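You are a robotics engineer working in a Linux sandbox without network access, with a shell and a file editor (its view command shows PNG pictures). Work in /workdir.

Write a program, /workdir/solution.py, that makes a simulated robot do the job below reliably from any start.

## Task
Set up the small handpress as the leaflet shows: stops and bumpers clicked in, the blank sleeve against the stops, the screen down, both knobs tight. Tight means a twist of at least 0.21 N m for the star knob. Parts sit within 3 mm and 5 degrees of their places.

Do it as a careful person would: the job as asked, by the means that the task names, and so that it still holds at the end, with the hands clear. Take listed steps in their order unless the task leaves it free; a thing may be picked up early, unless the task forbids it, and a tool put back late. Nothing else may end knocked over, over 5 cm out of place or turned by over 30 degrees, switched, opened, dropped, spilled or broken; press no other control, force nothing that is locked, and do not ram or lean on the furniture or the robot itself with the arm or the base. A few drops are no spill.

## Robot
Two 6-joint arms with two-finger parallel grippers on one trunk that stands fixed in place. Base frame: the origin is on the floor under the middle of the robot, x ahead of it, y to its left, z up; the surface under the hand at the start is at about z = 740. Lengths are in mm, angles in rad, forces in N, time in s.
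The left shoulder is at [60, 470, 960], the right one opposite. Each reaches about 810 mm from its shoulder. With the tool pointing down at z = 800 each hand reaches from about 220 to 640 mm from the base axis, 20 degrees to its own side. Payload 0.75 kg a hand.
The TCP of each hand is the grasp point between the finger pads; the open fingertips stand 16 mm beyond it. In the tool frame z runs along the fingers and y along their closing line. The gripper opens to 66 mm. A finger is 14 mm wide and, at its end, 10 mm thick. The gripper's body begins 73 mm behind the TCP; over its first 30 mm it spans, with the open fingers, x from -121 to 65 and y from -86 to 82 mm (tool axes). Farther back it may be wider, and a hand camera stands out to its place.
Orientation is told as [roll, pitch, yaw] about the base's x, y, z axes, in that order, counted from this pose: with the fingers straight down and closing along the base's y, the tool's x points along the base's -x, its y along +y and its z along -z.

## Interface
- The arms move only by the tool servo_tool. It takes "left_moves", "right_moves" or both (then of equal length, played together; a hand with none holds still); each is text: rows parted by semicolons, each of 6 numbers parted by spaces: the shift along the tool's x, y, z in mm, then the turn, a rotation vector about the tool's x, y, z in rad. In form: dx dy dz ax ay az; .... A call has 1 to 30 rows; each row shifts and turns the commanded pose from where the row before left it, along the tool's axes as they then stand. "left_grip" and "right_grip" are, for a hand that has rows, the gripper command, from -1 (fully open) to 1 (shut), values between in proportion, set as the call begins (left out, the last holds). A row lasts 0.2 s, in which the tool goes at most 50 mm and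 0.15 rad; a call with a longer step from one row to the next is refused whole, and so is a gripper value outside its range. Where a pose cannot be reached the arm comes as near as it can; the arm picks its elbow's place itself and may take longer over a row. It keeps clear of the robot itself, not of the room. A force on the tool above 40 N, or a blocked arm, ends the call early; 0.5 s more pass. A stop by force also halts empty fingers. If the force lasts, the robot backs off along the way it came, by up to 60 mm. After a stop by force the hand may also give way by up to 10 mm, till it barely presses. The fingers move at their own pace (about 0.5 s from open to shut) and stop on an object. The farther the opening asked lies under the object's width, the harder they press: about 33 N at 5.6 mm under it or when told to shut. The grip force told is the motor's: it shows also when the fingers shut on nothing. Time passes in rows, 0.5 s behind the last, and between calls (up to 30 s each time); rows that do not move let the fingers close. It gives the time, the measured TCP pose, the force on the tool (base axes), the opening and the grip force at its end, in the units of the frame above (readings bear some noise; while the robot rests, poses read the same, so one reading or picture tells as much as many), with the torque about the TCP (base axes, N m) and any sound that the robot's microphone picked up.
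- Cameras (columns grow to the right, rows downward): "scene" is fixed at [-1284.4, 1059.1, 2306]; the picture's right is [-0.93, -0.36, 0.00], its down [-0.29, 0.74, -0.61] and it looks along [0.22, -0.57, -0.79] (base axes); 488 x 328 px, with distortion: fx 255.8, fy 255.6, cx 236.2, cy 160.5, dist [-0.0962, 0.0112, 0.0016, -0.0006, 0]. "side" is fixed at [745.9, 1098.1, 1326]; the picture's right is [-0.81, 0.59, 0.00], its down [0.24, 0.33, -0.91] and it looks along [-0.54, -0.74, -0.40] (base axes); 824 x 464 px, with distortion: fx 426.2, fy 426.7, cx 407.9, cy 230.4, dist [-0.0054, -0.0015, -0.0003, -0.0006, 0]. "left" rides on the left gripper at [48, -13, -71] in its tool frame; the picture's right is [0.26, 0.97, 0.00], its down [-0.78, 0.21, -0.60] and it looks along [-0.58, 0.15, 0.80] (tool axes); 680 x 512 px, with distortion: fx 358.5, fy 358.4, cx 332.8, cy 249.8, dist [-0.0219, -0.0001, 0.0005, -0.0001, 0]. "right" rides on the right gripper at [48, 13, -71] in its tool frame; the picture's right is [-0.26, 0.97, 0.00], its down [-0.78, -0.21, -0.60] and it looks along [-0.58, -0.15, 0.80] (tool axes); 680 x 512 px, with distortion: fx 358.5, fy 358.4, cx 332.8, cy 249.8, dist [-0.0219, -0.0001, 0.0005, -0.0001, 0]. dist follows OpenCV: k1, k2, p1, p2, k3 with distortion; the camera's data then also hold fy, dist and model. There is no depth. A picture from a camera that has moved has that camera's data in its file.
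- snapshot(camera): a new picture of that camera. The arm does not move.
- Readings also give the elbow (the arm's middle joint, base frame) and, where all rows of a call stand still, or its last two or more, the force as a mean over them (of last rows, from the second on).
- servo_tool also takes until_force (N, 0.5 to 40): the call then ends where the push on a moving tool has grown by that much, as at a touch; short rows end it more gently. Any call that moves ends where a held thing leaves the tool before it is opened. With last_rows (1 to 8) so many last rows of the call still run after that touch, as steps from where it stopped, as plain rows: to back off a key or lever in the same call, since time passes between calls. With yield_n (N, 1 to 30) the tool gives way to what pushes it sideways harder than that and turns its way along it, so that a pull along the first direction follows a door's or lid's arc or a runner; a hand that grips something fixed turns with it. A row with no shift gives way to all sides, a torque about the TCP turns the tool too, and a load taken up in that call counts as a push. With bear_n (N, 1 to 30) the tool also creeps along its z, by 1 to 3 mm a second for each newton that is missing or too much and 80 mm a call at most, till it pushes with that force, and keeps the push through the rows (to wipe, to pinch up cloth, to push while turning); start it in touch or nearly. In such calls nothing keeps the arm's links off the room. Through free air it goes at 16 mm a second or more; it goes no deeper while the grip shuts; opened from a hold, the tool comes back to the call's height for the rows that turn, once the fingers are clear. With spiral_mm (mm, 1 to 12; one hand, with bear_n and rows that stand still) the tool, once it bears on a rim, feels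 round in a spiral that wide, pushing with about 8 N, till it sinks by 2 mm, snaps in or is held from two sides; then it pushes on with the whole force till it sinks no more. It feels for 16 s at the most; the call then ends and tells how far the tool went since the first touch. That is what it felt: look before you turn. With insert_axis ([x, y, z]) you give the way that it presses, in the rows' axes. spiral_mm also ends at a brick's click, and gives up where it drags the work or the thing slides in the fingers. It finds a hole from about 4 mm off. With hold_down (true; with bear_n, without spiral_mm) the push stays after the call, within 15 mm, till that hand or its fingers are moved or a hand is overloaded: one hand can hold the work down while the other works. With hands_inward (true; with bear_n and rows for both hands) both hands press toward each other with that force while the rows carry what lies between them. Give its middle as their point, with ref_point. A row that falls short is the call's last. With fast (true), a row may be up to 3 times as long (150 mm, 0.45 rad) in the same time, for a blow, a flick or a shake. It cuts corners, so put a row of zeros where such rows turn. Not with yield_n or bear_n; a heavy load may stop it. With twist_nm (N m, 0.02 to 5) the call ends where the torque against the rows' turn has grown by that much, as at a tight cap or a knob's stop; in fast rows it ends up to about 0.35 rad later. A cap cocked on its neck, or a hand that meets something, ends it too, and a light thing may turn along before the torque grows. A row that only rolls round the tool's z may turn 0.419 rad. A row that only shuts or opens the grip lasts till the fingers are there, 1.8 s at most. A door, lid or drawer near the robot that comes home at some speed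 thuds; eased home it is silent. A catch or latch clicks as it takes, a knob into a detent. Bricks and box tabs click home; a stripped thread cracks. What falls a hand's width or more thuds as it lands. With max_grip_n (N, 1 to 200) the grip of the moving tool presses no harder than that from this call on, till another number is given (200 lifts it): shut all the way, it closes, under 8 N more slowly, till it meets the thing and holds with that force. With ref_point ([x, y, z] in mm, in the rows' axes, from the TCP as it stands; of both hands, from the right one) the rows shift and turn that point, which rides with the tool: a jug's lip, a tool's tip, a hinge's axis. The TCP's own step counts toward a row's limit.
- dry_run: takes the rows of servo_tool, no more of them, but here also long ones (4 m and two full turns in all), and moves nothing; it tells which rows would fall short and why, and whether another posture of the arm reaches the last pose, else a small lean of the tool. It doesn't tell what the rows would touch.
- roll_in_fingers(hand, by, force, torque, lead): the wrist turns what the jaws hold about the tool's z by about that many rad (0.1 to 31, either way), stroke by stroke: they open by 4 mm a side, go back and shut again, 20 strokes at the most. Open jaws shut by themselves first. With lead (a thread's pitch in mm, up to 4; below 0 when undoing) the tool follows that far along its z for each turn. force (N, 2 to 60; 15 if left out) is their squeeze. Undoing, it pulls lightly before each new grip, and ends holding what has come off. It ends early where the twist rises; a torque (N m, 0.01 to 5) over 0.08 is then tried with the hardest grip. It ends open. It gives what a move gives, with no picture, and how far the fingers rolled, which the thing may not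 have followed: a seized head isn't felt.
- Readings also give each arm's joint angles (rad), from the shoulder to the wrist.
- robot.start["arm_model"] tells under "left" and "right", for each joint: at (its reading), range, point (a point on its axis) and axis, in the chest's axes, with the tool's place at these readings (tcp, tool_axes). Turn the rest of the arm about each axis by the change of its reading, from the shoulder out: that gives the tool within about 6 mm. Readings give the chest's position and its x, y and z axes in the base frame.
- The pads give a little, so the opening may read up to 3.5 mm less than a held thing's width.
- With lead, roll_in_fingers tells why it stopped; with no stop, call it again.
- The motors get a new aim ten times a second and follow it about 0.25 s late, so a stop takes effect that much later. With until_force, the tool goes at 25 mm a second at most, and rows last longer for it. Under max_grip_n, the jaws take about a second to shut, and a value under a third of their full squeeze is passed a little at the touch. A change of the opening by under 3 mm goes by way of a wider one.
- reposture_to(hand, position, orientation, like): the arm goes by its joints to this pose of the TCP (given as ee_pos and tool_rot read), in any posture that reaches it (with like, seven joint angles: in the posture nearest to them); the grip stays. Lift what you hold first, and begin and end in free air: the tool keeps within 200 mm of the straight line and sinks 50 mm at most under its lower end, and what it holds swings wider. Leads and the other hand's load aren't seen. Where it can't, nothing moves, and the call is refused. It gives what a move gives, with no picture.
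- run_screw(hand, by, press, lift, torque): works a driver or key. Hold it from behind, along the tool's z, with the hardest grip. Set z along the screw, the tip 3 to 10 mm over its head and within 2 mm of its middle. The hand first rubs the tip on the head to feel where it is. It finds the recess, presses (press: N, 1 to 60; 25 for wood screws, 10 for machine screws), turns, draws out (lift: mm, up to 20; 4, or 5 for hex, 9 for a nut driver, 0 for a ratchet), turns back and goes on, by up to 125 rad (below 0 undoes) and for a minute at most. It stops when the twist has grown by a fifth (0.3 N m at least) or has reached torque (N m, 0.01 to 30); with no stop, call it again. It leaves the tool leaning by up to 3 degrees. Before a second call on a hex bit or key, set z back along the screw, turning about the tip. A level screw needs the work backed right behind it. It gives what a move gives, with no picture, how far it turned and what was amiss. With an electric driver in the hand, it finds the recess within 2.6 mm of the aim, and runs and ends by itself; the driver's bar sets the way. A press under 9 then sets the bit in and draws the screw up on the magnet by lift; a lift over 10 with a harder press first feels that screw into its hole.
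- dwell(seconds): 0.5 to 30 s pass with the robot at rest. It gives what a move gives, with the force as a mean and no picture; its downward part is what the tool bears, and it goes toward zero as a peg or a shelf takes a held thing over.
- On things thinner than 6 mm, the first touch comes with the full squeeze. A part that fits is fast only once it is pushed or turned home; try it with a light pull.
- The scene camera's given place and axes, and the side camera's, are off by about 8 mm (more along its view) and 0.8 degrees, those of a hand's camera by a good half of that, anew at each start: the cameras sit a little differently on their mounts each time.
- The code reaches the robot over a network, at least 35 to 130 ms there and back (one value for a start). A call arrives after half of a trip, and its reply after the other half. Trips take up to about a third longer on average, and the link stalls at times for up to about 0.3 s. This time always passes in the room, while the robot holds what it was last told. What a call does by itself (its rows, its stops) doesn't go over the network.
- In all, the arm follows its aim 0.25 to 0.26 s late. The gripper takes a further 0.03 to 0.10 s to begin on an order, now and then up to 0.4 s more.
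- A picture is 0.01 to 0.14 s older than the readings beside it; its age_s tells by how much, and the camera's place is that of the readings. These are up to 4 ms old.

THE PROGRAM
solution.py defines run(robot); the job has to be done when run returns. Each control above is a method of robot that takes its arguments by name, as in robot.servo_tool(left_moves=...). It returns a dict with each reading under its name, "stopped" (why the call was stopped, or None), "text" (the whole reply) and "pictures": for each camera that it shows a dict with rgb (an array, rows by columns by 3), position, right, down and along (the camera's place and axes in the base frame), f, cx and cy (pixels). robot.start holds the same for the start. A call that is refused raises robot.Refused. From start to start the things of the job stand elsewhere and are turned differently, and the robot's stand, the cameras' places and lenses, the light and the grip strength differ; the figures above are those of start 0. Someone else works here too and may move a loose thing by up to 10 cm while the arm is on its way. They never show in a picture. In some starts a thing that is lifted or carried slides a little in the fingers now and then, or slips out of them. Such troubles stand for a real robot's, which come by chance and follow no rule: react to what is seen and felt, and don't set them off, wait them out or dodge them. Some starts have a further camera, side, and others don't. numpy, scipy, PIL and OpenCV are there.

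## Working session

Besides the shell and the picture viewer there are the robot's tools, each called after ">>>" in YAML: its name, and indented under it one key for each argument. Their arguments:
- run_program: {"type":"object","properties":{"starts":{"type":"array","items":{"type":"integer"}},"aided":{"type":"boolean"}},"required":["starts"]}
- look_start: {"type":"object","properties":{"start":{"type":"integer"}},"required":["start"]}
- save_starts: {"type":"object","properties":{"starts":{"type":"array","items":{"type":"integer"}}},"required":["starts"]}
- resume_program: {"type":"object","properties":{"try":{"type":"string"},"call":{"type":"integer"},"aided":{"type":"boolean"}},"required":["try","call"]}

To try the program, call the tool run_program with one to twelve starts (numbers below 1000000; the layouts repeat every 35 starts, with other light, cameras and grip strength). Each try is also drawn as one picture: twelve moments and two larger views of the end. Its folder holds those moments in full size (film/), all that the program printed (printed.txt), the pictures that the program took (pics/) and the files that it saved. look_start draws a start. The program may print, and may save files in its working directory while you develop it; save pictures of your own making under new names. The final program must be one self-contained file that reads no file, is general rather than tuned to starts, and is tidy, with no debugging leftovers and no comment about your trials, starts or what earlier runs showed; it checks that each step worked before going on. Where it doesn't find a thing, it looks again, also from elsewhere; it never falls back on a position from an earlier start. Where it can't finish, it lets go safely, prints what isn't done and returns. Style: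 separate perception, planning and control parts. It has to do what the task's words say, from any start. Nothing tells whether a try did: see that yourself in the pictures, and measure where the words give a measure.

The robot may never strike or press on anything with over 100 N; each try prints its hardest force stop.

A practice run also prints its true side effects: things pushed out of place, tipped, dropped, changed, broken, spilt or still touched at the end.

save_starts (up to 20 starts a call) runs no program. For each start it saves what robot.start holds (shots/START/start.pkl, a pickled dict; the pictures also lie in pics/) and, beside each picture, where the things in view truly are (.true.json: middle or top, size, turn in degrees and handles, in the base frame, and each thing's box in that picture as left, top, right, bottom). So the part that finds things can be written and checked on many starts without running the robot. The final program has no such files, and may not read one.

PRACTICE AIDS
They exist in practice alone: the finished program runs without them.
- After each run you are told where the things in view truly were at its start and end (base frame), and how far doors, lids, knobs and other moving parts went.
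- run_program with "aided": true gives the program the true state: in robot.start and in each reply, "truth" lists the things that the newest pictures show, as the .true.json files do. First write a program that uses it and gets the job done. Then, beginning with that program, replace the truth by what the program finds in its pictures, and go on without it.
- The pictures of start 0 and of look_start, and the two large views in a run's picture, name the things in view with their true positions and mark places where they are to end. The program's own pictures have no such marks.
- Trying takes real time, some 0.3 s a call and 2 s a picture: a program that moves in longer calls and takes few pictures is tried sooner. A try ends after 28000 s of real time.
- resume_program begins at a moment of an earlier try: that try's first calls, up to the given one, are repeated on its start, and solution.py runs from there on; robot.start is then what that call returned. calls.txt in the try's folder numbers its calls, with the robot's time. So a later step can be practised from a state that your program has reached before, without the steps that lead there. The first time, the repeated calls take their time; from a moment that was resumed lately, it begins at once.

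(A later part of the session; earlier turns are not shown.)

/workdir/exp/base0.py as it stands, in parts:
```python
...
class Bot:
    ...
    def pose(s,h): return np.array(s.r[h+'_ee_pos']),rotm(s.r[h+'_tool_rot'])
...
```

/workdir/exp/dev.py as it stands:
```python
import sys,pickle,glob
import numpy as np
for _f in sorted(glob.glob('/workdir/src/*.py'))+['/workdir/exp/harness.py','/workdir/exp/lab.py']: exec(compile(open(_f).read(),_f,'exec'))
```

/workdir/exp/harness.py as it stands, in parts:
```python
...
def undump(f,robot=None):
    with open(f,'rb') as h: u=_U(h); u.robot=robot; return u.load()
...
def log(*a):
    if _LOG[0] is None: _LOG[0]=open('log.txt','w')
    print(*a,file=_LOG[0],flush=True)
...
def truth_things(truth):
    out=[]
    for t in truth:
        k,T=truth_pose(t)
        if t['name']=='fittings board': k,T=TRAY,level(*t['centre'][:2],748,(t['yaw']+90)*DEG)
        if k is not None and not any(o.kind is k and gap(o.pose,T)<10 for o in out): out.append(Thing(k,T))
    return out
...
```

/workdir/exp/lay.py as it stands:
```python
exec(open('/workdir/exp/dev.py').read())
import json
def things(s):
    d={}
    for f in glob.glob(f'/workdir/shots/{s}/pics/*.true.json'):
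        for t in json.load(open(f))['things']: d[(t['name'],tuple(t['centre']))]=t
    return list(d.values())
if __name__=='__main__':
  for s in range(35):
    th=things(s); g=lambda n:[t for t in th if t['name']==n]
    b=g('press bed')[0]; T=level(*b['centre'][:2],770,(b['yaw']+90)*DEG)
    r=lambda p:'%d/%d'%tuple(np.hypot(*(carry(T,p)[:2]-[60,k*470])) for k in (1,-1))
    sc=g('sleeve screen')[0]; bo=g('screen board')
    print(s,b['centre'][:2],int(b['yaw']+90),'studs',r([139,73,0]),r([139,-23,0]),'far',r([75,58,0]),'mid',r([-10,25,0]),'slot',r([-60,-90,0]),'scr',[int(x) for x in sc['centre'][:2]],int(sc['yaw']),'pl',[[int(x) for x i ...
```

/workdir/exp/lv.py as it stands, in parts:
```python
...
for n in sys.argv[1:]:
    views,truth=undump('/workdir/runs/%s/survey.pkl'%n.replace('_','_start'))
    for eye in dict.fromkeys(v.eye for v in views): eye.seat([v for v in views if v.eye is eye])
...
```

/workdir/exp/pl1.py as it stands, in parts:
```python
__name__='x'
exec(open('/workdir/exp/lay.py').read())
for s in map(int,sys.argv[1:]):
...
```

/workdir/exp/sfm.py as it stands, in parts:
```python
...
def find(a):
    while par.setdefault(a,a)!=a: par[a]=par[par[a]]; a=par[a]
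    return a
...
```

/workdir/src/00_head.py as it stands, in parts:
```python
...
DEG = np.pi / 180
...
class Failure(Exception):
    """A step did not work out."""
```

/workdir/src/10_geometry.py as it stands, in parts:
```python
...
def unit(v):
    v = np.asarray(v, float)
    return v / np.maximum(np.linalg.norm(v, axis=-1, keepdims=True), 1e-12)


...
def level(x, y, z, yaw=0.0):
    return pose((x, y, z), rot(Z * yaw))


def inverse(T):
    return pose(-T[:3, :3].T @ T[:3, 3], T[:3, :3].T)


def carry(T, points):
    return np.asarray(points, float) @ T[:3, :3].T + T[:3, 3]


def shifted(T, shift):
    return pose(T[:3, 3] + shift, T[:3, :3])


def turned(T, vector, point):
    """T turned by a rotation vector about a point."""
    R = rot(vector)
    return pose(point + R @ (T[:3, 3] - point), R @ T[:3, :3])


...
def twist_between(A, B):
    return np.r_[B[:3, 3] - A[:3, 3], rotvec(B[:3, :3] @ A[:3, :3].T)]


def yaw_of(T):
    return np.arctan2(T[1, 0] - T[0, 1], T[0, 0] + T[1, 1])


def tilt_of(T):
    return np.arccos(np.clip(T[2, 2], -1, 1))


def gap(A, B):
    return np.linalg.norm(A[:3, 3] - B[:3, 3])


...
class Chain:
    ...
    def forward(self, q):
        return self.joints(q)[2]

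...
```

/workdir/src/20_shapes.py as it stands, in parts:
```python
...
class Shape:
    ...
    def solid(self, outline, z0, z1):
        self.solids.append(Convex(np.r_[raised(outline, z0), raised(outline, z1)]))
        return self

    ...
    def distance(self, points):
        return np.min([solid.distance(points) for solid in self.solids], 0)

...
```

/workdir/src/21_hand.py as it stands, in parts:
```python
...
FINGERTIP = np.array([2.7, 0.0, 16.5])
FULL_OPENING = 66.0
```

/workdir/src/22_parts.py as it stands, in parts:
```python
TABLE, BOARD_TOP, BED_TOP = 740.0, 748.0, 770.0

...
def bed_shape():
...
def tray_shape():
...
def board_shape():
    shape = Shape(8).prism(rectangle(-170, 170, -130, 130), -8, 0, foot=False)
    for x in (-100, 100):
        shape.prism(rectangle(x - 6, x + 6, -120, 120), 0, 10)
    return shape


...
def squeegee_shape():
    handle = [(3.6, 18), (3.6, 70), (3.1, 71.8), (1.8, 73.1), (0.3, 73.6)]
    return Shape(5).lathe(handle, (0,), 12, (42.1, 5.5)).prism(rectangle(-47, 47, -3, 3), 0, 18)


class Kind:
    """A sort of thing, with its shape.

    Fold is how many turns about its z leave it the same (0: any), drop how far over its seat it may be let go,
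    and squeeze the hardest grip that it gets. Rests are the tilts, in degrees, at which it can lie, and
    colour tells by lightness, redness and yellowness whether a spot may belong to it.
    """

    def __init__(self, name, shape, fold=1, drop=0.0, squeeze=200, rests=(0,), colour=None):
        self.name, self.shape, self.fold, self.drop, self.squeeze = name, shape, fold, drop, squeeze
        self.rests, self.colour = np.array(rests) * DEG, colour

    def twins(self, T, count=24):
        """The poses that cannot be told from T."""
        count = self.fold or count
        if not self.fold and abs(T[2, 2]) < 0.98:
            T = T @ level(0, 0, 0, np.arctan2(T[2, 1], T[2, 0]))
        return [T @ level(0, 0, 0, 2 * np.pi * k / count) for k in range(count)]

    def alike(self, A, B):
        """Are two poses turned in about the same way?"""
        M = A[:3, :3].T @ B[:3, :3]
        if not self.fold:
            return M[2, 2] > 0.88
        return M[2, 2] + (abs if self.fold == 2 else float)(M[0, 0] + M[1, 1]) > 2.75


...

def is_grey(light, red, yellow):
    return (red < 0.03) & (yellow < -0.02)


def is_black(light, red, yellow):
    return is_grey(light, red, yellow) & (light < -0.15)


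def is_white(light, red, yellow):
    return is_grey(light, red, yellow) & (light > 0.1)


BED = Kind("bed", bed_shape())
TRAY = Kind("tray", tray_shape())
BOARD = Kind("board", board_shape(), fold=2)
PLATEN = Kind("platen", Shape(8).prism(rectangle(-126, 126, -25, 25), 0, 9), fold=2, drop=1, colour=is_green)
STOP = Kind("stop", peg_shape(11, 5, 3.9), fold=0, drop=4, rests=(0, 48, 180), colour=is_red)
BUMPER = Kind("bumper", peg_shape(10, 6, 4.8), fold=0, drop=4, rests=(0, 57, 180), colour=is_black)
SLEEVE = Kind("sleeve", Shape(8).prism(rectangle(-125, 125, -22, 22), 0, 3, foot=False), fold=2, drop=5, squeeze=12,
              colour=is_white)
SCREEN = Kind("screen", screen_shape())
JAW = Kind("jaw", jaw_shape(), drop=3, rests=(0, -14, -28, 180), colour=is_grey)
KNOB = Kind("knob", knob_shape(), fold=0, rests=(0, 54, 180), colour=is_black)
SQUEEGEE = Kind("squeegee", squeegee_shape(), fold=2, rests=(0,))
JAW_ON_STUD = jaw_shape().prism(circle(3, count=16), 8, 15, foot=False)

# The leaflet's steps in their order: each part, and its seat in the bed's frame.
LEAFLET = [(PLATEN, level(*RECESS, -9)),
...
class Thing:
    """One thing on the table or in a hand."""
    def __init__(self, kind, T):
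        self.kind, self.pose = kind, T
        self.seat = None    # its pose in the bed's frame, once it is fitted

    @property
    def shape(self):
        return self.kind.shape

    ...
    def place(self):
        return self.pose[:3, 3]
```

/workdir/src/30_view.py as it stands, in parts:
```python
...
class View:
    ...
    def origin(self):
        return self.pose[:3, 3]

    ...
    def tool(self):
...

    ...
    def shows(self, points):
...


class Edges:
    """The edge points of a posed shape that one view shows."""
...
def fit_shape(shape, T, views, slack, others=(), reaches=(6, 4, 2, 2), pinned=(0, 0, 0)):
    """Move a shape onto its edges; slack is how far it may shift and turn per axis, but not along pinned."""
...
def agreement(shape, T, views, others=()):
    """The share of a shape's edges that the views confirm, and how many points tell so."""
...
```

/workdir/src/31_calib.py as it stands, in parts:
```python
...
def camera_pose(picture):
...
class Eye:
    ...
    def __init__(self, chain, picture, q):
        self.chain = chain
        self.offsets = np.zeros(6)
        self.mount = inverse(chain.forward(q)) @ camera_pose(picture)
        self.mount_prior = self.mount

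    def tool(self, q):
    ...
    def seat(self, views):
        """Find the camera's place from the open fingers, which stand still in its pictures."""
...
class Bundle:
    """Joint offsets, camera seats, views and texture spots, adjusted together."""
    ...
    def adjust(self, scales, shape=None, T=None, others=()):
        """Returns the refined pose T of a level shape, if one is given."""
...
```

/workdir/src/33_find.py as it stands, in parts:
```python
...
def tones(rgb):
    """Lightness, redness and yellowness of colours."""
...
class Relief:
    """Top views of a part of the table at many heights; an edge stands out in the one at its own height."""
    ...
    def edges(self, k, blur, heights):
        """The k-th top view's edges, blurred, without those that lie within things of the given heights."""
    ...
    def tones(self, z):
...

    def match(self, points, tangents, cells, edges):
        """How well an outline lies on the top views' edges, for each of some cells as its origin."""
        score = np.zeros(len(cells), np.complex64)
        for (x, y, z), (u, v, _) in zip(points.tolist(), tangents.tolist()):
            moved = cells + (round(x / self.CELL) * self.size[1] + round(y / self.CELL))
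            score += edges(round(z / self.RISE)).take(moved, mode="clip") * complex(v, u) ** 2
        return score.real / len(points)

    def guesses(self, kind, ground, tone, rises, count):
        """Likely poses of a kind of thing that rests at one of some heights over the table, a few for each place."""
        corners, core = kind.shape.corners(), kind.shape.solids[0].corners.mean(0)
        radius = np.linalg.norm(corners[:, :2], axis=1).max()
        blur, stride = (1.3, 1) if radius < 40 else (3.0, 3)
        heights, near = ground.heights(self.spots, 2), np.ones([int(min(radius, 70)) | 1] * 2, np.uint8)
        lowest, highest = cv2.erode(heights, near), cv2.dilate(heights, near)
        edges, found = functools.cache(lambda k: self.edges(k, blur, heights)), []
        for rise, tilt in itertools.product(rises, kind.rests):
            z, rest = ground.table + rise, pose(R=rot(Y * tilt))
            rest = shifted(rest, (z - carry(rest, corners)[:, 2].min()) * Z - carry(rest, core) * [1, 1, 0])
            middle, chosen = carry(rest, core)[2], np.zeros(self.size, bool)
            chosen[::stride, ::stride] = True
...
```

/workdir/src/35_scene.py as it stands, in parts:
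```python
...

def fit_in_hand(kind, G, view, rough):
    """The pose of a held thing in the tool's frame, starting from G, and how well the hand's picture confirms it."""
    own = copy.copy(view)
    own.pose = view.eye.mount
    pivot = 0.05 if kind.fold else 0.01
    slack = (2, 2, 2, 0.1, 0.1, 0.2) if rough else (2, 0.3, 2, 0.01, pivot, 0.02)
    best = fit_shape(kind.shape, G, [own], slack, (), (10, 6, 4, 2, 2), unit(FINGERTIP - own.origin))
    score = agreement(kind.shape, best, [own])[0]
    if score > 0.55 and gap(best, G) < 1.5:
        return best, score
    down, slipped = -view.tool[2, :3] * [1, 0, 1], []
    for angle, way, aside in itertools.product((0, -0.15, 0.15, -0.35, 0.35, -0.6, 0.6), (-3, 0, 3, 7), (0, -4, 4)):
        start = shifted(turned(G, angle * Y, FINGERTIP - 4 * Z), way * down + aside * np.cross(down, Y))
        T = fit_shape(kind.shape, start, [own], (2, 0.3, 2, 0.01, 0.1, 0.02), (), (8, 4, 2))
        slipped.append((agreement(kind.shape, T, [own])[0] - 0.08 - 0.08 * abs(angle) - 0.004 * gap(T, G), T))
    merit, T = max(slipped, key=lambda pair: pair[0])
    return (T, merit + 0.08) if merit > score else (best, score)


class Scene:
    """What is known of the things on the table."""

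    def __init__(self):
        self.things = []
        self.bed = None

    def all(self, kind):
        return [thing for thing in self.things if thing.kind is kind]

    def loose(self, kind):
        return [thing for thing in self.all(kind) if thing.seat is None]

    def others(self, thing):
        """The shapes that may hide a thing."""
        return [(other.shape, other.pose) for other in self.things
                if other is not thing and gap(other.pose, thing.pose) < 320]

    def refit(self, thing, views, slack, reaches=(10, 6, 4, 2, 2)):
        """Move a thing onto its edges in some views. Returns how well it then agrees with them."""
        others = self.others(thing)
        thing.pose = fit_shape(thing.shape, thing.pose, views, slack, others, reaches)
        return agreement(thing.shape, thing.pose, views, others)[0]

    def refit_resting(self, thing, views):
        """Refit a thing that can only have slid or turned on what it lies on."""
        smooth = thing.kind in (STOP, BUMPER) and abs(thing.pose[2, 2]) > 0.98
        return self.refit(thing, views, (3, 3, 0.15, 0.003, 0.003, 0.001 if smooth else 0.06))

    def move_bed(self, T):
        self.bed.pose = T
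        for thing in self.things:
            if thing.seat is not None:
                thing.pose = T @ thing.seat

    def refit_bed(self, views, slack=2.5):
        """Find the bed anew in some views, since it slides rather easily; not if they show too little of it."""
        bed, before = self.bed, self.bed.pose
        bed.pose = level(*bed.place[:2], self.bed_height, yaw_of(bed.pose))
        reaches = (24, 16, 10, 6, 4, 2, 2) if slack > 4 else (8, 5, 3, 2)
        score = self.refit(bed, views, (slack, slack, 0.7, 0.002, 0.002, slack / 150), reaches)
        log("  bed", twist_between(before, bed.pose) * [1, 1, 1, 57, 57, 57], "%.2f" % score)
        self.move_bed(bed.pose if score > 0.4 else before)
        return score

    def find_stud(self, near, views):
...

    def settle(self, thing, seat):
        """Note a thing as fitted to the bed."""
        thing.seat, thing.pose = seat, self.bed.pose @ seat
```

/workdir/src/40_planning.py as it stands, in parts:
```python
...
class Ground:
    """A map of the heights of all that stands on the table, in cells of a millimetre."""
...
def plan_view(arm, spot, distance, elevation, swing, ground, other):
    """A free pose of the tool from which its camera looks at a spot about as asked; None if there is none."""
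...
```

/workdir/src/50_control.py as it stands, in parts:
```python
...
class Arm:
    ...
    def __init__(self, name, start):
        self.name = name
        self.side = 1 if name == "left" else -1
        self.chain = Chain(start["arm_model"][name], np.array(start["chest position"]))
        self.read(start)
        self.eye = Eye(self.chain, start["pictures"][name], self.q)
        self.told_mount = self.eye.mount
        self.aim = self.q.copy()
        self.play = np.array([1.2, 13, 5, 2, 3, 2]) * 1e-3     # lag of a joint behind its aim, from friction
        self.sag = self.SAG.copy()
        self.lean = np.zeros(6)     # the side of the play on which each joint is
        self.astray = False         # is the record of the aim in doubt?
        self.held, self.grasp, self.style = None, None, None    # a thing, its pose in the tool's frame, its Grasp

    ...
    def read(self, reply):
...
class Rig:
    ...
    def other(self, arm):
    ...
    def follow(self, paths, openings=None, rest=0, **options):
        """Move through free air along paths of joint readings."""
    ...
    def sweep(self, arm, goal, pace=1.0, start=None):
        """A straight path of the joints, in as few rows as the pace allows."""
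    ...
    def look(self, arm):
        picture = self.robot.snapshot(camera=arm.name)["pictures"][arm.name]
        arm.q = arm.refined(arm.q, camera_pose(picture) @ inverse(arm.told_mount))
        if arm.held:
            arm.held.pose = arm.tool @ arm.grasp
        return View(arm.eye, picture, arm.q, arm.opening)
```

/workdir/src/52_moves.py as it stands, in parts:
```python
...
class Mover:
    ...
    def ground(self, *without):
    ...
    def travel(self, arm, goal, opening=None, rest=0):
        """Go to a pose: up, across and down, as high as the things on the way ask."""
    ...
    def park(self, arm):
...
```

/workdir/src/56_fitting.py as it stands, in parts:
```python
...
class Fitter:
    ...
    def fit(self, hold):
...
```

View /workdir/v/o.jpg

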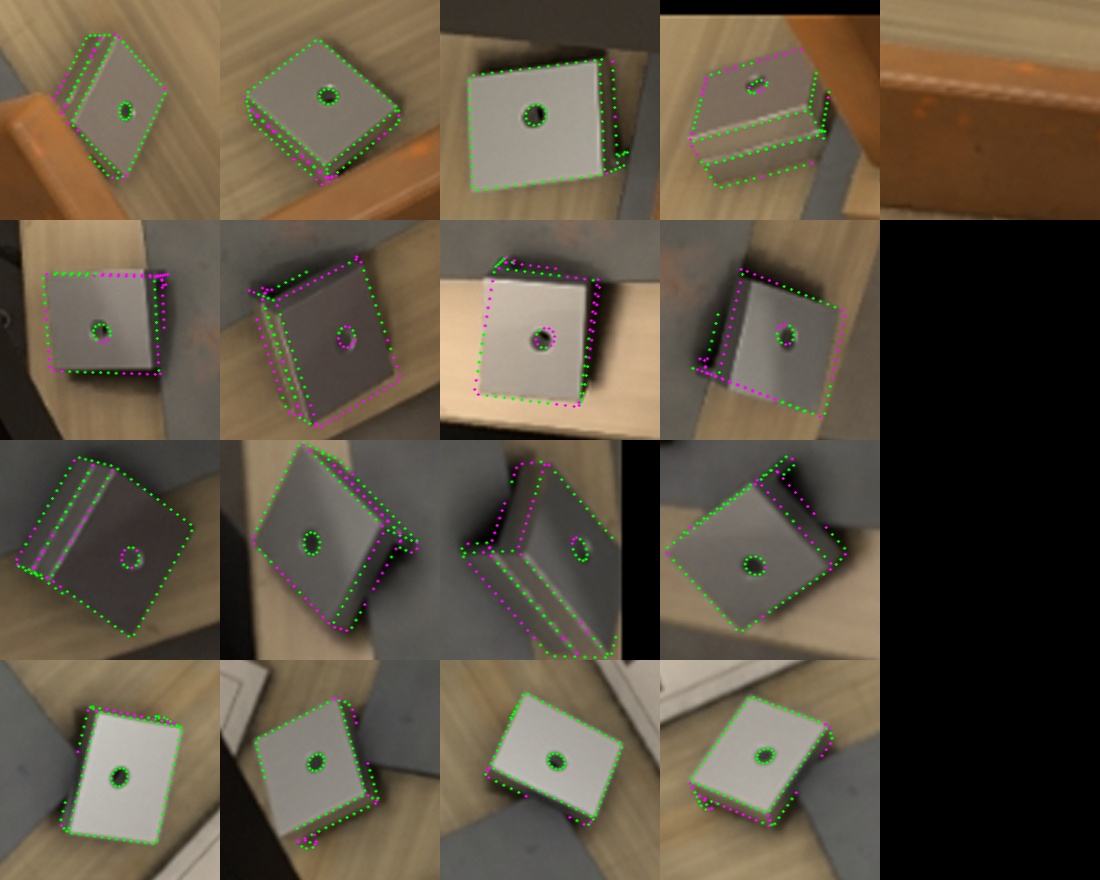

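```bash
cd /workdir; python3 - <<'E'
p='/workdir/src/33_find.py'; s=open(p).read()
a=s.index('    def match('); b=s.index('    def guesses(')
s=s[:a]+'''    def match(self, points, tangents, cells, edges):
        """How well an outline lies on the top views' edges, for each of some cells as its origin.

        Its four sides count for themselves, so that one long edge does not pass for all of it.
        """
        sides, counts = np.zeros((4, len(cells)), np.complex64), np.full((4, 1), 0.1, np.float32)
        for (x, y, z), (u, v, _) in zip(points.tolist(), tangents.tolist()):
            moved = cells + (round(x / self.CELL) * self.size[1] + round(y / self.CELL))
            side = 2 + (y > 0) if abs(u) > abs(v) else int(x > 0)
            sides[side] += edges(round(z / self.RISE)).take(moved, mode="clip") * complex(v, u) ** 2
            counts[side] += 1
        return np.sqrt(np.maximum(sides.real / counts, 0)).mean(0)

'''+s[b:]
s=s.replace("(1.3, 1) if","(1.6, 2) if")
s+='''def judge(kind, T, views, things, loose=True):
    """Fit a guess to the views. Returns how well they confirm it, and the fitted pose."""
    corners = carry(T, kind.shape.corners())
    views = [view for view in views if view.shows(corners).any()]
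    others = [(thing.shape, thing.pose) for thing in things if gap(thing.pose, T) < 320]
    if np.ptp(corners, axis=0).max() < 70:
        T = fit_shape(kind.shape, T, views, (3, 3, 3, 0.2, 0.2, 0.2), others, (5, 3, 2, 2))
    else:
        T = fit_shape(kind.shape, T, views, (4, 4, 2, *[0.02 if loose else 0.001] * 2, 0.03), others, (8, 6, 4, 2, 2))
    inside = carry(T, [solid.corners.mean(0) for solid in kind.shape.solids[:1]])
    if any(shape.distance(carry(inverse(S), inside)).min() < 0 for shape, S in others):
        return 0.0, T
    return agreement(kind.shape, T, views, others)[0], T


def search(kind, relief, things, ground, tone, rises, count=1):
    """The best finds of a kind of thing among some known things, each as its merit and pose."""
    finds = []
    for poses in relief.guesses(kind, ground, tone, rises, count + 3):
        if len(kind.rests) == 1 and kind.fold == 1:
            poses = [poses[0], poses[0] @ level(0, 0, 0, np.pi)]
        fits = [judge(kind, poses[0], relief.views, things, len(rises) > 1)]
        if fits[0][0] > 0.3 or len(poses) < 3:
            fits += [judge(kind, T, relief.views, things, len(rises) > 1) for T in poses[1:]]
        finds.append(max(fits, key=lambda fit: fit[0]))
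    best = []
    for merit, T in sorted(finds, key=lambda find: -find[0]):
        if all(gap(T, other) > 12 for _, other in best):
            best.append((merit, T))
    return best


'''
open(p,'w').write(s)
p='/workdir/src/22_parts.py'; s=open(p).read()
s=s.replace("rests=(0, -14, -28, 180), colour=is_grey)","rests=(0, -14, -28, 180))")
s=s.replace('''def is_grey(light, red, yellow):
    return (red < 0.03) & (yellow < -0.02)


''','').replace("is_grey(light, red, yellow) & (light < -0.15)","(light < -0.15) & (red < 0.03) & (yellow < -0.02)").replace("is_grey(light, red, yellow) & (light > 0.1)","(light > 0.1) & (red < 0.03) & (yellow < -0.02)")
open(p,'w').write(s)
E
cat > exp/f1.py <<'E'
exec(open('/workdir/exp/dev.py').read())
for n in sys.argv[1:]:
    views,th,spots,_=undump('/workdir/cal/%s.pkl'%n); t0=time.process_time()
    R=Relief(views,(220,-660),(780,660)); tone=np.median(R.tones(750)[20:350,40:-40].reshape(-1,3),0); known=[]; print(n,end=' ')
    lo=np.arange(0,19,3); table=[t for t in th if t.kind is BED][0].place[2]-30
    for kind,rises in ((BED,[0]),(SCREEN,[18]),(PLATEN,[18]),(SLEEVE,[18]),(SQUEEGEE,[11]),(TRAY,[0]),(BOARD,[0]),(KNOB,lo),(JAW,lo),(STOP,lo),(BUMPER,lo)):
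        g=Ground(known,table); mine=[t for t in th if t.kind is kind]; out=[]
        F=search(kind,R,known,g,tone,rises,len(mine))
        for s,T in F[:len(mine)]:
            t=min(mine,key=lambda t:gap(t.pose,T)); ok=gap(t.pose,T)<3 and (kind.alike(T,t.pose) or not kind.fold and abs(tilt_of(T)-tilt_of(t.pose))<.2)
            out.append('%.0f'%(s*100)+('' if ok else '!(%s d%.0f t%.0f/%.0f)'%(T[:3,3].round(),gap(t.pose,T),tilt_of(T)/DEG,tilt_of(t.pose)/DEG)))
        print(kind.name[:3],*out,'(%.0f)'%(100*F[len(mine)][0] if F[len(mine):] else 0),end=' '); known+=mine
    print('%.0fs'%(time.process_time()-t0),flush=True)
E
export OMP_NUM_THREADS=1 OPENBLAS_NUM_THREADS=1; (python3 exp/f1.py 046_7 046_0 046_1 046_12 008_4 011_15 > v/a.txt 2>&1 & python3 exp/f1.py 046_29 046_16 046_17 046_23 008_8 039_5 > v/b.txt 2>&1; wait); cat v/a.txt v/b.txt
```

```text
046_7 bed 85 (37) scr 88 (67) pla 78 (62) sle 80 (59) squ 50 (18) tra 67 (38) boa 78 (0) kno 82 80 (29) jaw 74 73 (28) sto 72 71 70 (25) bum 83 81 (31) 62s
046_0 bed 84 (25) scr 82 (65) pla 71 (58) sle 82 (60) squ 58!([ 582. -308.  751.] d3 t0/0) (22) tra 69 (41) boa 77 (0) kno 82 79 (30) jaw 84 73 (42) sto 72 71 70 (40) bum 85 74 (48) 57s
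046_1 bed 83 (41) scr 89 (69) pla 78 (63) sle 83 (62) squ 55 (28) tra 70 (37) boa 25!([ 604. -368.  742.] d640 t0/0) (0) kno 82 81 (33) jaw 76 67 (55) sto 77 75 65 (39) bum 79 77 (31) 51s
046_12 bed 84 (23) scr 95 (70) pla 76 (60) sle 79 (59) squ 50 (28) tra 71 (37) boa 0!([ 536. -387.  749.] d658 t0/0) (0) kno 81 78 (28) jaw 73 71 (41) sto 72 71 71 (39) bum 84 73 (40) 44s
008_4 bed 81 (40) scr 85 (64) pla 87 (68) sle 84 (64) squ 58 (26) tra 73 (42) boa 28!([ 429. -412.  742.] d642 t0/0) (0) kno 85 79 (30) jaw 87 81 (50) sto 72 71 66 (30) bum 84 75 (33) 39s
011_15 bed 85 (0) scr 86 (64) pla 71 (53) sle 86 (62) squ 54 (24) tra 71 (39) boa 31!([ 436. -355.  741.] d612 t0/0) (0) kno 81 81 (26) jaw 77 76 (0) sto 73 72 69 (27) bum 78 67 (39) 42s
046_29 bed 85 (0) scr 92 (70) pla 75 (59) sle 74 (54) squ 53 (20) tra 67 (25) boa 81 (27) kno 83 78 (28) jaw 76 72 (38) sto 74 72 67 (37) bum 85 76 (35) 60s
046_16 bed 80 (22) scr 88 (68) pla 74 (59) sle 81 (61) squ 52 (17) tra 70 (43) boa 83 (35) kno 82 81 (33) jaw 72 69 (67) sto 73 68 66 (28) bum 83 81 (43) 58s
046_17 bed 86 (0) scr 93 (51) pla 78 (62) sle 76 (55) squ 54 (27) tra 68 (49) boa 85 (37) kno 77 75 (26) jaw 76 71 (49) sto 73 70 68 (35) bum 82 74 (52) 46s
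046_23 bed 87 (26) scr 91 (49) pla 77 (62) sle 86 (65) squ 50 (27) tra 69 (50) boa 37!([ 401. -210.  744.] d641 t0/0) (24) kno 86 85 (27) jaw 77 75 (50) sto 79!([ 440. -120.  755.] d2 t30/48) 76 70 (28) bum 83 79 (40) 42s
008_8 bed 86 (34) scr 89 (65) pla 74 (58) sle 83 (60) squ 54 (16) tra 71 (48) boa 77 (0) kno 84 81 (31) jaw 86 83 (42) sto 72 69 66 (39) bum 73 73 (36) 42s
039_5 bed 84 (24) scr 92 (70) pla 79 (61) sle 84 (73) squ 58 (21) tra 71 (38) boa 0!([ 457. -311.  748.] d620 t0/0) (0) kno 83 83 (29) jaw 75 73 (37) sto 74 70 70 (39) bum 86 79 (35) 39s
```

```bash
cd /workdir; cp -r src /tmp/src_046; python3 - <<'E'
p='/workdir/src/30_view.py'; s=open(p).read()
s=s.rstrip()+'''


def confirmation(shape, T, views, others=()):
    """Like the agreement, but low also where only the edges that run one way are confirmed."""
    seen = [Edges(view, shape, T, others) for view in views]
    support = np.concatenate([edges.support() for edges in seen])
    tangents = np.concatenate([shape.edges[edges.index, 1] for edges in seen])
    shares = [(support[along].sum() + 2) / (along.sum() + 4) for along in np.abs(tangents[:, :2].T) > 0.7]
    return min(support.sum() / (len(support) + 8), 1.5 * min(shares))


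'''
open(p,'w').write(s)

p='/workdir/src/33_find.py'; s=open(p).read()
s=s[:s.index('def judge(')]+'''def judge(kind, T, views, things):
    """Fit a guess to the views, at its own tilt unless another is clearly better. Returns the merit and the pose."""
    corners = carry(T, kind.shape.corners())
    views = [view for view in views if view.shows(corners).any()]
    others = [(thing.shape, thing.pose) for thing in things if gap(thing.pose, T) < 320]
    if not views:
        return 0.0, T
    small, fits = np.ptp(corners, axis=0).max() < 70, []
    for tilt, penalty in ((0.002, 0.0), (0.2 if small else 0.03, 0.04)):
        T = fit_shape(kind.shape, T, views, (3, 3, 2, tilt, tilt, 0.2 if small else 0.03), others,
                      (5, 3, 2, 2) if small or fits else (9, 6, 4, 2, 2))
        core = carry(T, kind.shape.solids[0].corners.mean(0))
        buried = any(shape.distance(carry(inverse(S), core)) < 0 for shape, S in others)
        fits.append((0.0 if buried else confirmation(kind.shape, T, views, others) - penalty, T))
        if fits[0][0] < 0.2:
            break
    return max(fits, key=lambda fit: fit[0])


def search(kind, relief, things, ground, tone, rises, count=1, hints=()):
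    """The poses of up to so many things of a kind among those that are known, the surest first."""
    finds = [judge(kind, T, relief.views, things) for T in hints]
    for poses in relief.guesses(kind, ground, tone, rises, count + 3):
        if len(kind.rests) == 1 and kind.fold == 1:
            poses = [poses[0], poses[0] @ level(0, 0, 0, np.pi)]
        fits = [judge(kind, T, relief.views, things) for T in poses[:2]]
        if max(fit[0] for fit in fits) > 0.3:
            fits += [judge(kind, T, relief.views, things) for T in poses[2:]]
        finds.append(max(fits, key=lambda fit: fit[0]))
    best, apart = [], 0.8 * np.ptp(kind.shape.corners(), axis=0)[:2].min()
    for merit, T in sorted(finds, key=lambda find: -find[0]):
        if all(gap(T, other) > apart for _, other in best):
            best.append((merit, T))
    log("  search", kind.name, *["%.2f %s t%.0f y%.0f" % (m, T[:3, 3].round(), tilt_of(T) / DEG, yaw_of(T) / DEG) for m, T in best[:count + 1]])
    return [T for merit, T in best[:count] if merit > kind.sure]


'''
open(p,'w').write(s)

p='/workdir/src/22_parts.py'; s=open(p).read()
s=s.replace("rests=(0,), colour=None):","rests=(0,), colour=None, sure=0.52):").replace("self.rests, self.colour = np.array(rests) * DEG, colour","self.rests, self.colour, self.sure = np.array(rests) * DEG, colour, sure")
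s=s.replace('''Rests are the tilts, in degrees, at which it can lie, and
    colour tells by lightness, redness and yellowness whether a spot may belong to it.''','''Rests are the tilts, in degrees, at which it can lie. Colour tells
    by lightness, redness and yellowness whether a spot may belong to it, and sure is the merit that a find needs.''')
s=s.replace('Kind("squeegee", squeegee_shape(), fold=2, rests=(0,))','Kind("squeegee", squeegee_shape(), fold=2, sure=0.38)').replace('Kind("bed", bed_shape())','Kind("bed", bed_shape(), sure=0.45)').replace('Kind("tray", tray_shape())','Kind("tray", tray_shape(), sure=0.45)').replace('Kind("board", board_shape(), fold=2)','Kind("board", board_shape(), fold=2, sure=0.45)')
s=s.replace('''# The leaflet's steps''','''# What lies about at first, in the order in which it is sought: how many, and how high over the table.
LOW, ANY_HEIGHT = range(0, 19, 3), range(0, 73, 3)
STOCK = [(SCREEN, 1, [18]), (PLATEN, 1, [18]), (SLEEVE, 1, [18]), (SQUEEGEE, 1, [11]), (TRAY, 1, [0]), (BOARD, 1, [0]),
         (KNOB, 2, LOW), (JAW, 2, LOW), (STOP, 3, LOW), (BUMPER, 2, LOW)]

# The leaflet's steps''')
s=s.replace("TABLE, BOARD_TOP, BED_TOP = 740.0, 748.0, 770.0","TABLE, BED_HEIGHT = 740.0, 30.0\nWORKSPACE = np.array([[220.0, -660.0], [780.0, 660.0]])")
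s=s.replace('''        self.seat = None    # its pose in the bed's frame, once it is fitted
''','''        self.seat = None    # its pose in the bed's frame, once it is fitted
        self.doubted = False    # has it been sought anew since a hand last came to it?
''')
open(p,'w').write(s)

p='/workdir/src/35_scene.py'; s=open(p).read()
a=s.index('def fit_in_hand'); b=s.index('class Scene')
s=s[:a]+'''def fit_in_hand(kind, G, view, rough):
    """The pose of a held thing in the tool's frame, starting from G, and how well the hand's picture confirms it.

    The picture hardly tells a shift along its line of sight; that is inferred where the thing has slid downward.
    """
    own = copy.copy(view)
    own.pose = view.eye.mount
    sight, pivot = unit(FINGERTIP - own.origin), 0.05 if kind.fold else 0.01

    def fitted(start, slack, reaches, penalty):
        T = fit_shape(kind.shape, start, [own], slack, (), reaches, sight)
        return agreement(kind.shape, T, [own])[0] - penalty, T

    first = fitted(G, (2, 2, 2, 0.1, 0.1, 0.2) if rough else (2, 0.3, 2, 0.01, pivot, 0.02), (10, 6, 4, 2, 2), 0.0)
    if first[0] > 0.55 and gap(first[1], G) < 1.5:
        return first[::-1]
    across = unit(np.cross(Y, sight))
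    merit, T = max([first] + [
        fitted(shifted(turned(G, angle * Y, FINGERTIP - 4 * Z), way * across), (2, 0.3, 2, 0.01, 0.1, 0.02), (8, 4, 2),
               0.06 + 0.08 * abs(angle) + 0.004 * abs(way))
        for angle in (0, -0.07, 0.07, -0.15, 0.15, -0.35, 0.35, -0.6, 0.6) for way in (0, -3, 3, -6, 6, -10, 10)],
        key=lambda fit: fit[0])
    down, shift = -view.tool[2, :3], (carry(T @ inverse(G), FINGERTIP) - FINGERTIP) @ across
    slip = shift * (down @ across) / ((down @ across) ** 2 + 0.05)
    if abs(shift) > 1.5 and slip > 2.5:
        merit, T = fitted(shifted(T, min(slip, 7) * (down @ sight) * sight), (2, 0.3, 2, 0.01, 0.05, 0.02), (4, 2), 0)
    return T, merit


'''+s[b:]
s=s.replace('''        self.bed = None

''','''        self.bed = None
        self.table, self.tone = TABLE, None     # the table's height, and the middle tones of all on it

    def find_bed(self, relief):
        """Make a first find of the bed. Returns its pose."""
        self.tone = np.median(relief.tones(TABLE + 10).reshape(-1, 3), 0)
        poses = search(BED, relief, [], Ground([], TABLE), self.tone, [0])
        if not poses:
            raise Failure("the bed of the press is not to be seen")
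        return level(*poses[0][:3, 3], yaw_of(poses[0]))

    def set_bed(self, T):
        self.bed, self.table = Thing(BED, T), T[2, 3] - BED_HEIGHT
        self.things[:] = [self.bed]

    def take_stock(self, relief, anywhere=False):
        """Seek the things that are not known yet. Returns the kinds of which some are still missing."""
        for kind, count, rises in STOCK:
            count -= len(self.all(kind))
            if count:
                hints = [level(*carry(platen.pose, side * 97 * Y)[:2], self.table + 8, yaw_of(platen.pose))
                         for platen in self.all(PLATEN) for side in (1, -1) if kind is BOARD]
                rises = ANY_HEIGHT if anywhere and max(rises) else rises
                poses = search(kind, relief, self.things, Ground(self.things, self.table), self.tone, rises, count, hints)
                self.things += [Thing(kind, T) for T in poses]
        return [kind for kind, count, _ in STOCK if len(self.all(kind)) < count]

    def apart_from(self, thing):
        """All things but one, and but those that ride on it."""
        return [other for other in self.things
                if other is not thing and (thing is not self.bed or other.seat is None)]

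    def put(self, thing, T):
        if thing is self.bed:
            self.move_bed(level(*T[:3, 3], yaw_of(T)))
        else:
            thing.pose = T

    def recognise(self, thing, views, hints):
        """Try some guesses at where a thing is. Returns whether one of them holds."""
        merit, T = max((judge(thing.kind, T, views, self.apart_from(thing)) for T in hints), key=lambda fit: fit[0])
        log("  recognise", thing.kind.name, "%.2f" % merit, twist_between(hints[0], T) * [1, 1, 1, 57, 57, 57])
        if merit > thing.kind.sure:
            self.put(thing, T)
        return merit > thing.kind.sure

    def seek(self, thing, views, low, high):
        """Seek a thing between two corners on the table. Returns whether it is found."""
        known = self.apart_from(thing)
        relief = Relief(views, np.maximum(low, WORKSPACE[0]), np.minimum(high, WORKSPACE[1]))
        rises = [0] if thing.kind in (BED, TRAY, BOARD) else ANY_HEIGHT
        poses = search(thing.kind, relief, known, Ground(known, self.table), self.tone, rises, 1, [thing.pose])
        if poses:
            self.put(thing, poses[0])
        return bool(poses)

''')
s=s.replace('''        """Refit a thing that can only have slid or turned on what it lies on."""
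        smooth = thing.kind in (STOP, BUMPER) and abs(thing.pose[2, 2]) > 0.98
        return self.refit(thing, views, (3, 3, 0.15, 0.003, 0.003, 0.001 if smooth else 0.06))
''','''        """Refit a thing that can only have slid or turned on what it lies on. Returns how well it is confirmed."""
        smooth = thing.kind in (STOP, BUMPER) and abs(thing.pose[2, 2]) > 0.98
        self.refit(thing, views, (3, 3, 0.15, 0.003, 0.003, 0.001 if smooth else 0.06))
        return confirmation(thing.shape, thing.pose, views, self.others(thing))
''')
s=s.replace("self.bed_height, yaw_of","self.table + BED_HEIGHT, yaw_of")
s=s.replace('''        self.move_bed(bed.pose if score > 0.4 else before)
        return score
''','''        self.move_bed(bed.pose if score > 0.4 else before)
        return score > 0.4 or agreement(bed.shape, before, views, self.others(bed))[1] < 80
''').replace('''Find the bed anew in some views, since it slides rather easily; not if they show too little of it."""''','''Find the bed anew in some views, since it slides rather easily. Returns False if they speak against it."""''')
s=s.replace('''    def settle(self, thing, seat):''','''    def miss(self, thing, seat):
        """The twist from a seat to a thing's pose, along the bed's axes."""
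        local = inverse(self.bed.pose) @ thing.pose
        twist = min((twist_between(seat, twin) for twin in thing.kind.twins(local)), key=lambda t: t[3:] @ t[3:])
        return twist * [1, 1, 1, 1, 1, bool(thing.kind.fold)]

    def settle(self, thing, seat):''')
open(p,'w').write(s)
E
cat > src/53_scout.py <<'E'


# ----------------------------------------------------------------------------
# Control: looking for things
# ----------------------------------------------------------------------------

class Scout:
    """Takes the hands' cameras where they show what is wanted."""

    # Joint angles of either arm from which, taken together, the whole table shows several times.
    SURVEY = np.array([(0.68, 0.3, 1.39, 0.41, 1.45, 0.61), (0.68, 0.35, 1.57, 0.39, 0.89, 1.43),
                       (-0.05, 0.51, 1.22, 0.62, 1.43, 1.24), (-0.33, 0.66, 0.98, 0.58, 1.94, 0.81),
                       (0.14, 0.52, 1.08, 0.33, 1.93, 0.36), (-0.38, 0.34, 1.42, 0.09, 1.87, -0.72),
                       (0.22, 0.11, 1.76, -0.51, 1.48, -1.45), (0.8, 0.25, 1.65, -0.63, 0.85, -1.57),
                       (0.68, 0.6, 0.99, -0.58, 1.71, -0.51), (0.35, -0.1, 1.95, -0.3, 1.35, 0.2)])

    def __init__(self, rig, mover, scene):
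        self.rig, self.mover, self.scene = rig, mover, scene
        self.surveys = 0

    def survey(self):
        """Pictures of the whole table, each time from somewhat other places."""
        rig, views = self.rig, []
        arms = [arm for arm in rig.arms if not arm.held]
        change = np.array([-0.1, 0, 0, 0, 0, 0.5]) * (0, 1, 0.5, 1.5)[self.surveys % 4]
        self.surveys += 1
        for q in self.SURVEY + change:
            rig.follow({arm: rig.sweep(arm, q) for arm in arms}, dict.fromkeys(arms, FULL_OPENING), rest=2)
            views += [rig.look(arm) for arm in arms]
        return views

    def calibrate(self, views):
        """Find the arms' true poses and the bed together."""
        for arm in self.rig.arms:
            arm.eye.reset()
            arm.eye.seat([view for view in views if view.eye is arm.eye])
        bundle = Bundle(views, TABLE + 15)
        bundle.adjust([20, 12, 8, 5, 3, 2, 1, 0.7, 0.5])
        if not bundle.error < 0.6:
            raise Failure("the pictures do not agree on the arms' true poses")
        self.scene.set_bed(bundle.adjust([1.5, 1, 0.7, 0.5, 0.5], BED.shape, self.scene.find_bed(Relief(views, *WORKSPACE))))
        log("cal", len(bundle.spots), "%.2f" % bundle.error, self.scene.bed.place, yaw_of(self.scene.bed.pose) / DEG)

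    def explore(self):
        """Get to know the arms and all that lies on the table."""
        views = []
        while self.scene.bed is None:
            views += self.survey()
            try:
                self.calibrate(views)
            except Failure:
                if self.surveys > 2:
                    raise
        missing = self.scene.take_stock(Relief(views, *WORKSPACE))
        while missing and self.surveys < 4:
            missing = self.scene.take_stock(Relief(self.survey(), *WORKSPACE), anywhere=True)
        missing = [kind.name for kind in missing if kind not in (TRAY, BOARD)]
        if missing:
            raise Failure("not found: " + ", ".join(missing))

    def observe(self, arm, spot, distance=240, elevation=55, swing=0):
        """Take a picture of a spot; None if the camera cannot get there. Angles are in degrees."""
        T = plan_view(arm, spot, distance, elevation * DEG, swing * DEG, self.mover.ground(), self.rig.other(arm).tool)
        if T is None:
            return None
        self.mover.travel(arm, T, FULL_OPENING, rest=1)
        return self.rig.look(arm)

    def look_round(self, spot, distance, angles):
        """Pictures of a spot from some elevations and swings, by the nearest free hand."""
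        free = sorted((arm for arm in self.rig.arms if not arm.held),
                      key=lambda arm: np.linalg.norm(arm.chain.shoulder - spot) + 0.3 * np.linalg.norm(arm.tool[:3, 3] - spot))
        views = []
        for arm in free:
            if len(views) < 2:
                self.mover.park(self.rig.other(arm))
                views += filter(None, (self.observe(arm, spot, distance, *pair) for pair in angles))
        if not views:
            raise Failure("no camera can get a view")
        return views

    def locate(self, thing, hints):
        """Find a thing anew: at one of some poses, else near the first of them, else anywhere on the table."""
        scene, bed = self.scene, self.scene.bed
        radius = np.linalg.norm(thing.shape.corners(), axis=1).max()
        spot = np.r_[hints[0][:2, 3], min(hints[0][2, 3], scene.table + 60)]
        views = self.look_round(spot, 190 + 0.7 * min(radius, 160), ((58, -28), (58, 28)))
        if thing is not bed and np.linalg.norm(spot - bed.place) < 220 and not scene.refit_bed(views):
            self.locate(bed, [bed.pose])
        if scene.recognise(thing, views, hints):
            return
        views += self.look_round(spot, 300, ((50, 55), (78, 0), (50, -55)))
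        if not (scene.seek(thing, views, spot[:2] - radius - 135, spot[:2] + radius + 135)
                or scene.seek(thing, self.tour(), *WORKSPACE)):
            raise Failure(f"the {thing.kind.name} is not to be found")

    def tour(self):
        for arm in self.rig.arms:
            self.mover.park(arm)
        return self.survey()
E
python3 - <<'E'
p='/workdir/src/31_calib.py'; s=open(p).read()
s=s.replace('''        self.chain = chain
        self.offsets = np.zeros(6)
        self.mount = inverse(chain.forward(q)) @ camera_pose(picture)
        self.mount_prior = self.mount
''','''        self.chain, self.told_mount = chain, inverse(chain.forward(q)) @ camera_pose(picture)
        self.reset()

    def reset(self):
        self.offsets = np.zeros(6)
        self.mount = self.mount_prior = self.told_mount
''')
open(p,'w').write(s)
p='/workdir/src/50_control.py'; s=open(p).read()
s=s.replace("        self.told_mount = self.eye.mount\n","").replace("inverse(arm.told_mount)","inverse(arm.eye.told_mount)")
open(p,'w').write(s)
E
cat > exp/f4.py <<'E'
exec(open('/workdir/exp/dev.py').read())
L=[]; log=lambda *a:L.append(' '.join(map(str,a)))
for n in sys.argv[1:]:
    views,truth=undump('/workdir/runs/%s/survey.pkl'%n.replace('_','_start')); t0=time.process_time(); L.clear()
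    eyes=list(dict.fromkeys(v.eye for v in views))
    for e in eyes: e.told_mount=getattr(e,'told_mount',e.mount)
    S=Scene(); sc=Scout(types.SimpleNamespace(arms=[types.SimpleNamespace(eye=e) for e in eyes]),None,S); sc.calibrate(views); miss=S.take_stock(Relief(views,*WORKSPACE))
    if not truth:
        exec(open('/workdir/exp/lay.py').read().split('\n',1)[1].split('if __name')[0]); truth=things(int(n.split('_')[1])%35)
    th=truth_things(truth); W=S.bed.pose@inverse([t for t in th if t.kind is BED][0].pose); out=[]
    for t in S.things:
        c=[W@o.pose for o in th if o.kind is t.kind]
        if not c: continue
        T=min(c,key=lambda T:gap(T,t.pose)); ok=gap(t.pose,T)<3.5 and (t.kind.alike(T,t.pose) or not t.kind.fold) and abs(tilt_of(T)-tilt_of(t.pose))<.1
        if not ok: out.append('%s!(%s d%.0f t%.0f/%.0f)'%(t.kind.name,t.place.round(),gap(t.pose,T),tilt_of(t.pose)/DEG,tilt_of(T)/DEG))
    import re
    print(n,[k.name for k in miss],*out,'|',*[l.split()[1][:3]+' '+' '.join(x[2:] for x in re.findall(r'-?0\.\d\d(?= \[)',l)) for l in L if 'search' in l],'%.0fs'%(time.process_time()-t0),flush=True)
E
export OMP_NUM_THREADS=1 OPENBLAS_NUM_THREADS=1; (python3 exp/f4.py 046_7 046_0 046_1 046_12 008_4 011_15 > v/a.txt 2>&1 & python3 exp/f4.py 046_29 046_16 046_17 046_23 008_8 039_5 > v/b.txt 2>&1; wait); cat v/a.txt v/b.txt
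```

```text
046_7 [] jaw!([ 582. -458.  753.] d150 t8/14) | bed 86 12 scr 89 pla 80 33 sle 81 43 squ 63 18 tra 70 44 boa 81 36 kno 82 79 28 jaw 70 70 45 sto 72 69 69 36 bum 84 81 40 78s
046_0 [] | bed 84 14 scr 83 pla 73 39 sle 82 27 squ 63 20 tra 69 boa 78 26 kno 82 79 26 jaw 82 69 36 sto 71 71 66 35 bum 86 73 35 69s
046_1 [] | bed 83 scr 90 pla 77 30 sle 85 35 squ 64 27 tra 71 boa 84 08 kno 83 81 29 jaw 72 64 49 sto 82 79 66 37 bum 78 78 27 85s
046_12 [] jaw!([ 632. -493.  750.] d95 t14/14) | bed 84 scr 95 pla 76 38 sle 80 23 squ 61 34 tra 71 boa 85 35 kno 80 77 24 jaw 77 71 71 sto 72 71 70 35 bum 85 74 36 89s
008_4 [] | bed 81 scr 87 pla 86 17 sle 85 28 squ 65 23 tra 74 27 boa 84 34 kno 85 80 26 jaw 83 78 68 sto 72 69 65 34 bum 84 73 30 75s
011_15 [] | bed 85 scr 87 pla 73 39 sle 84 23 squ 62 25 tra 72 boa 85 32 kno 81 81 27 jaw 76 74 37 sto 76 75 67 27 bum 77 66 41 84s
046_29 [] jaw!([ 358. -395.  753.] d162 t0/27) | bed 85 scr 91 pla 75 18 sle 74 31 squ 58 20 tra 67 boa 81 40 kno 83 78 26 jaw 85 72 47 sto 74 71 64 37 bum 85 75 37 72s
046_16 [] | bed 80 scr 88 pla 76 37 sle 78 28 squ 61 19 tra 72 boa 85 37 kno 81 78 29 jaw 68 67 62 sto 72 69 66 28 bum 82 82 48 73s
046_17 [] jaw!([ 559. -515.  751.] d113 t5/14) | bed 86 14 scr 94 pla 79 28 sle 77 24 squ 62 25 tra 68 49 boa 86 35 kno 78 75 25 jaw 77 75 69 sto 72 70 68 38 bum 82 72 55 88s
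046_23 ['jaw'] | bed 87 scr 91 pla 78 20 sle 84 43 squ 60 24 tra 71 51 boa 87 27 kno 86 85 26 jaw 76 48 39 sto 75 75 66 31 bum 83 76 41 86s
008_8 [] | bed 86 scr 89 pla 75 sle 83 41 squ 62 17 tra 71 49 boa 77 31 kno 84 82 28 jaw 84 83 82 sto 72 67 63 34 bum 72 72 41 77s
039_5 [] | bed 83 scr 93 pla 77 27 sle 85 32 squ 62 20 tra 72 boa 84 34 kno 84 83 28 jaw 75 71 44 sto 73 70 69 38 bum 86 79 45 80s
```

```bash
cd /workdir; python3 - <<'E'
p='/workdir/src/33_find.py'; s=open(p).read()
s=s.replace('''        core = carry(T, kind.shape.solids[0].corners.mean(0))
        buried = any(shape.distance(carry(inverse(S), core)) < 0 for shape, S in others)
''','''        column = carry(T, kind.shape.solids[0].corners.mean(0)) + np.outer(range(0, 16 if small else 1, 2), Z)
        buried = any(shape.distance(carry(inverse(S), column)).min() < 0 for shape, S in others)
''')
open(p,'w').write(s)
E
sed -i 's/^    import re$/    import re; [print(l) for l in L if "search jaw" in l and (miss or out)]/' exp/f4.py
export OMP_NUM_THREADS=1 OPENBLAS_NUM_THREADS=1; (python3 -m cProfile -o /tmp/prof exp/f4.py 046_23 > v/a.txt 2>&1 & python3 exp/f4.py 046_29  > v/b.txt 2>&1; wait); cat v/a.txt v/b.txt; python3 -c "
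import pstats; pstats.Stats('/tmp/prof').sort_stats('tottime').print_stats(12)" | tail -16 | cut -c1-130;  python3 -c "
import pstats; pstats.Stats('/tmp/prof').sort_stats('cumtime').print_stats('src',14)" | tail -17 | cut -c1-130
```

```text
  search jaw 0.76 [ 339. -232.  752.] t14 y-162 0.39 [505. 468. 764.] t180 y-56 0.00 [ 367. -308.  762.] t180 y-18
046_23 ['jaw'] | bed 87 scr 91 pla 78 20 sle 84 43 squ 60 24 tra 71 51 boa 87 27 kno 86 85 26 jaw 76 39 00 sto 75 75 66 31 bum 83 76 41 82s
  search jaw 0.72 [ 636. -154.  747.] t2 y38 0.39 [543. 432. 762.] t180 y97 0.00 [ 358. -394.  761.] t180 y-22
046_29 ['jaw'] | bed 85 scr 91 pla 75 18 sle 74 31 squ 58 20 tra 67 boa 81 40 kno 83 78 26 jaw 72 39 00 sto 74 71 64 37 bum 85 75 37 70s

   ncalls  tottime  percall  cumtime  percall filename:lineno(function)
   196969   10.157    0.000   14.696    0.000 /workdir/src/10_geometry.py:86(hides)
   564424    8.514    0.000    8.514    0.000 {method 'reduce' of 'numpy.ufunc' objects}
    90108    5.476    0.000    6.925    0.000 /workdir/src/30_view.py:42(pixels)
      136    5.164    0.038   12.130    0.089 /workdir/src/33_find.py:24(layer)
     1324    4.623    0.003   19.242    0.015 /workdir/src/33_find.py:58(match)
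    65225    4.450    0.000    4.450    0.000 {method 'take' of 'numpy.ndarray' objects}
      103    3.766    0.037    3.766    0.037 {findEssentialMat}
       20    3.720    0.186    3.720    0.186 {method 'detectAndCompute' of 'cv2.Feature2D' objects}
    10647    3.074    0.000   33.722    0.003 /workdir/src/30_view.py:94(__init__)
      460    2.503    0.005    2.503    0.005 {warpPerspective}
      920    1.643    0.002    1.643    0.002 {Sobel}
       14    1.599    0.114    1.599    0.114 {built-in method scipy.sparse.linalg._dsolve._superlu.gssv}


   ncalls  tottime  percall  cumtime  percall filename:lineno(function)
       11    0.007    0.001   68.214    6.201 /workdir/src/33_find.py:130(search)
        1    0.001    0.001   61.037   61.037 /workdir/src/35_scene.py:54(take_stock)
      142    0.030    0.000   43.716    0.308 /workdir/src/33_find.py:111(judge)
      253    0.196    0.001   35.659    0.141 /workdir/src/30_view.py:151(fit_shape)
    10647    3.074    0.000   33.722    0.003 /workdir/src/30_view.py:94(__init__)
       11    1.480    0.135   24.481    2.226 /workdir/src/33_find.py:71(guesses)
        1    0.000    0.000   21.942   21.942 /workdir/src/53_scout.py:32(calibrate)
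     1324    4.623    0.003   19.242    0.015 /workdir/src/33_find.py:58(match)
   196969   10.157    0.000   14.696    0.000 /workdir/src/10_geometry.py:86(hides)
      136    5.164    0.038   12.130    0.089 /workdir/src/33_find.py:24(layer)
       70    0.000    0.000   10.253    0.146 /workdir/src/33_find.py:78(<lambda>)
       70    0.064    0.001   10.252    0.146 /workdir/src/33_find.py:50(edges)
        1    0.003    0.003   10.106   10.106 /workdir/src/31_calib.py:108(__init__)
        1    1.109    1.109   10.103   10.103 /workdir/src/31_calib.py:52(find_tracks)
```

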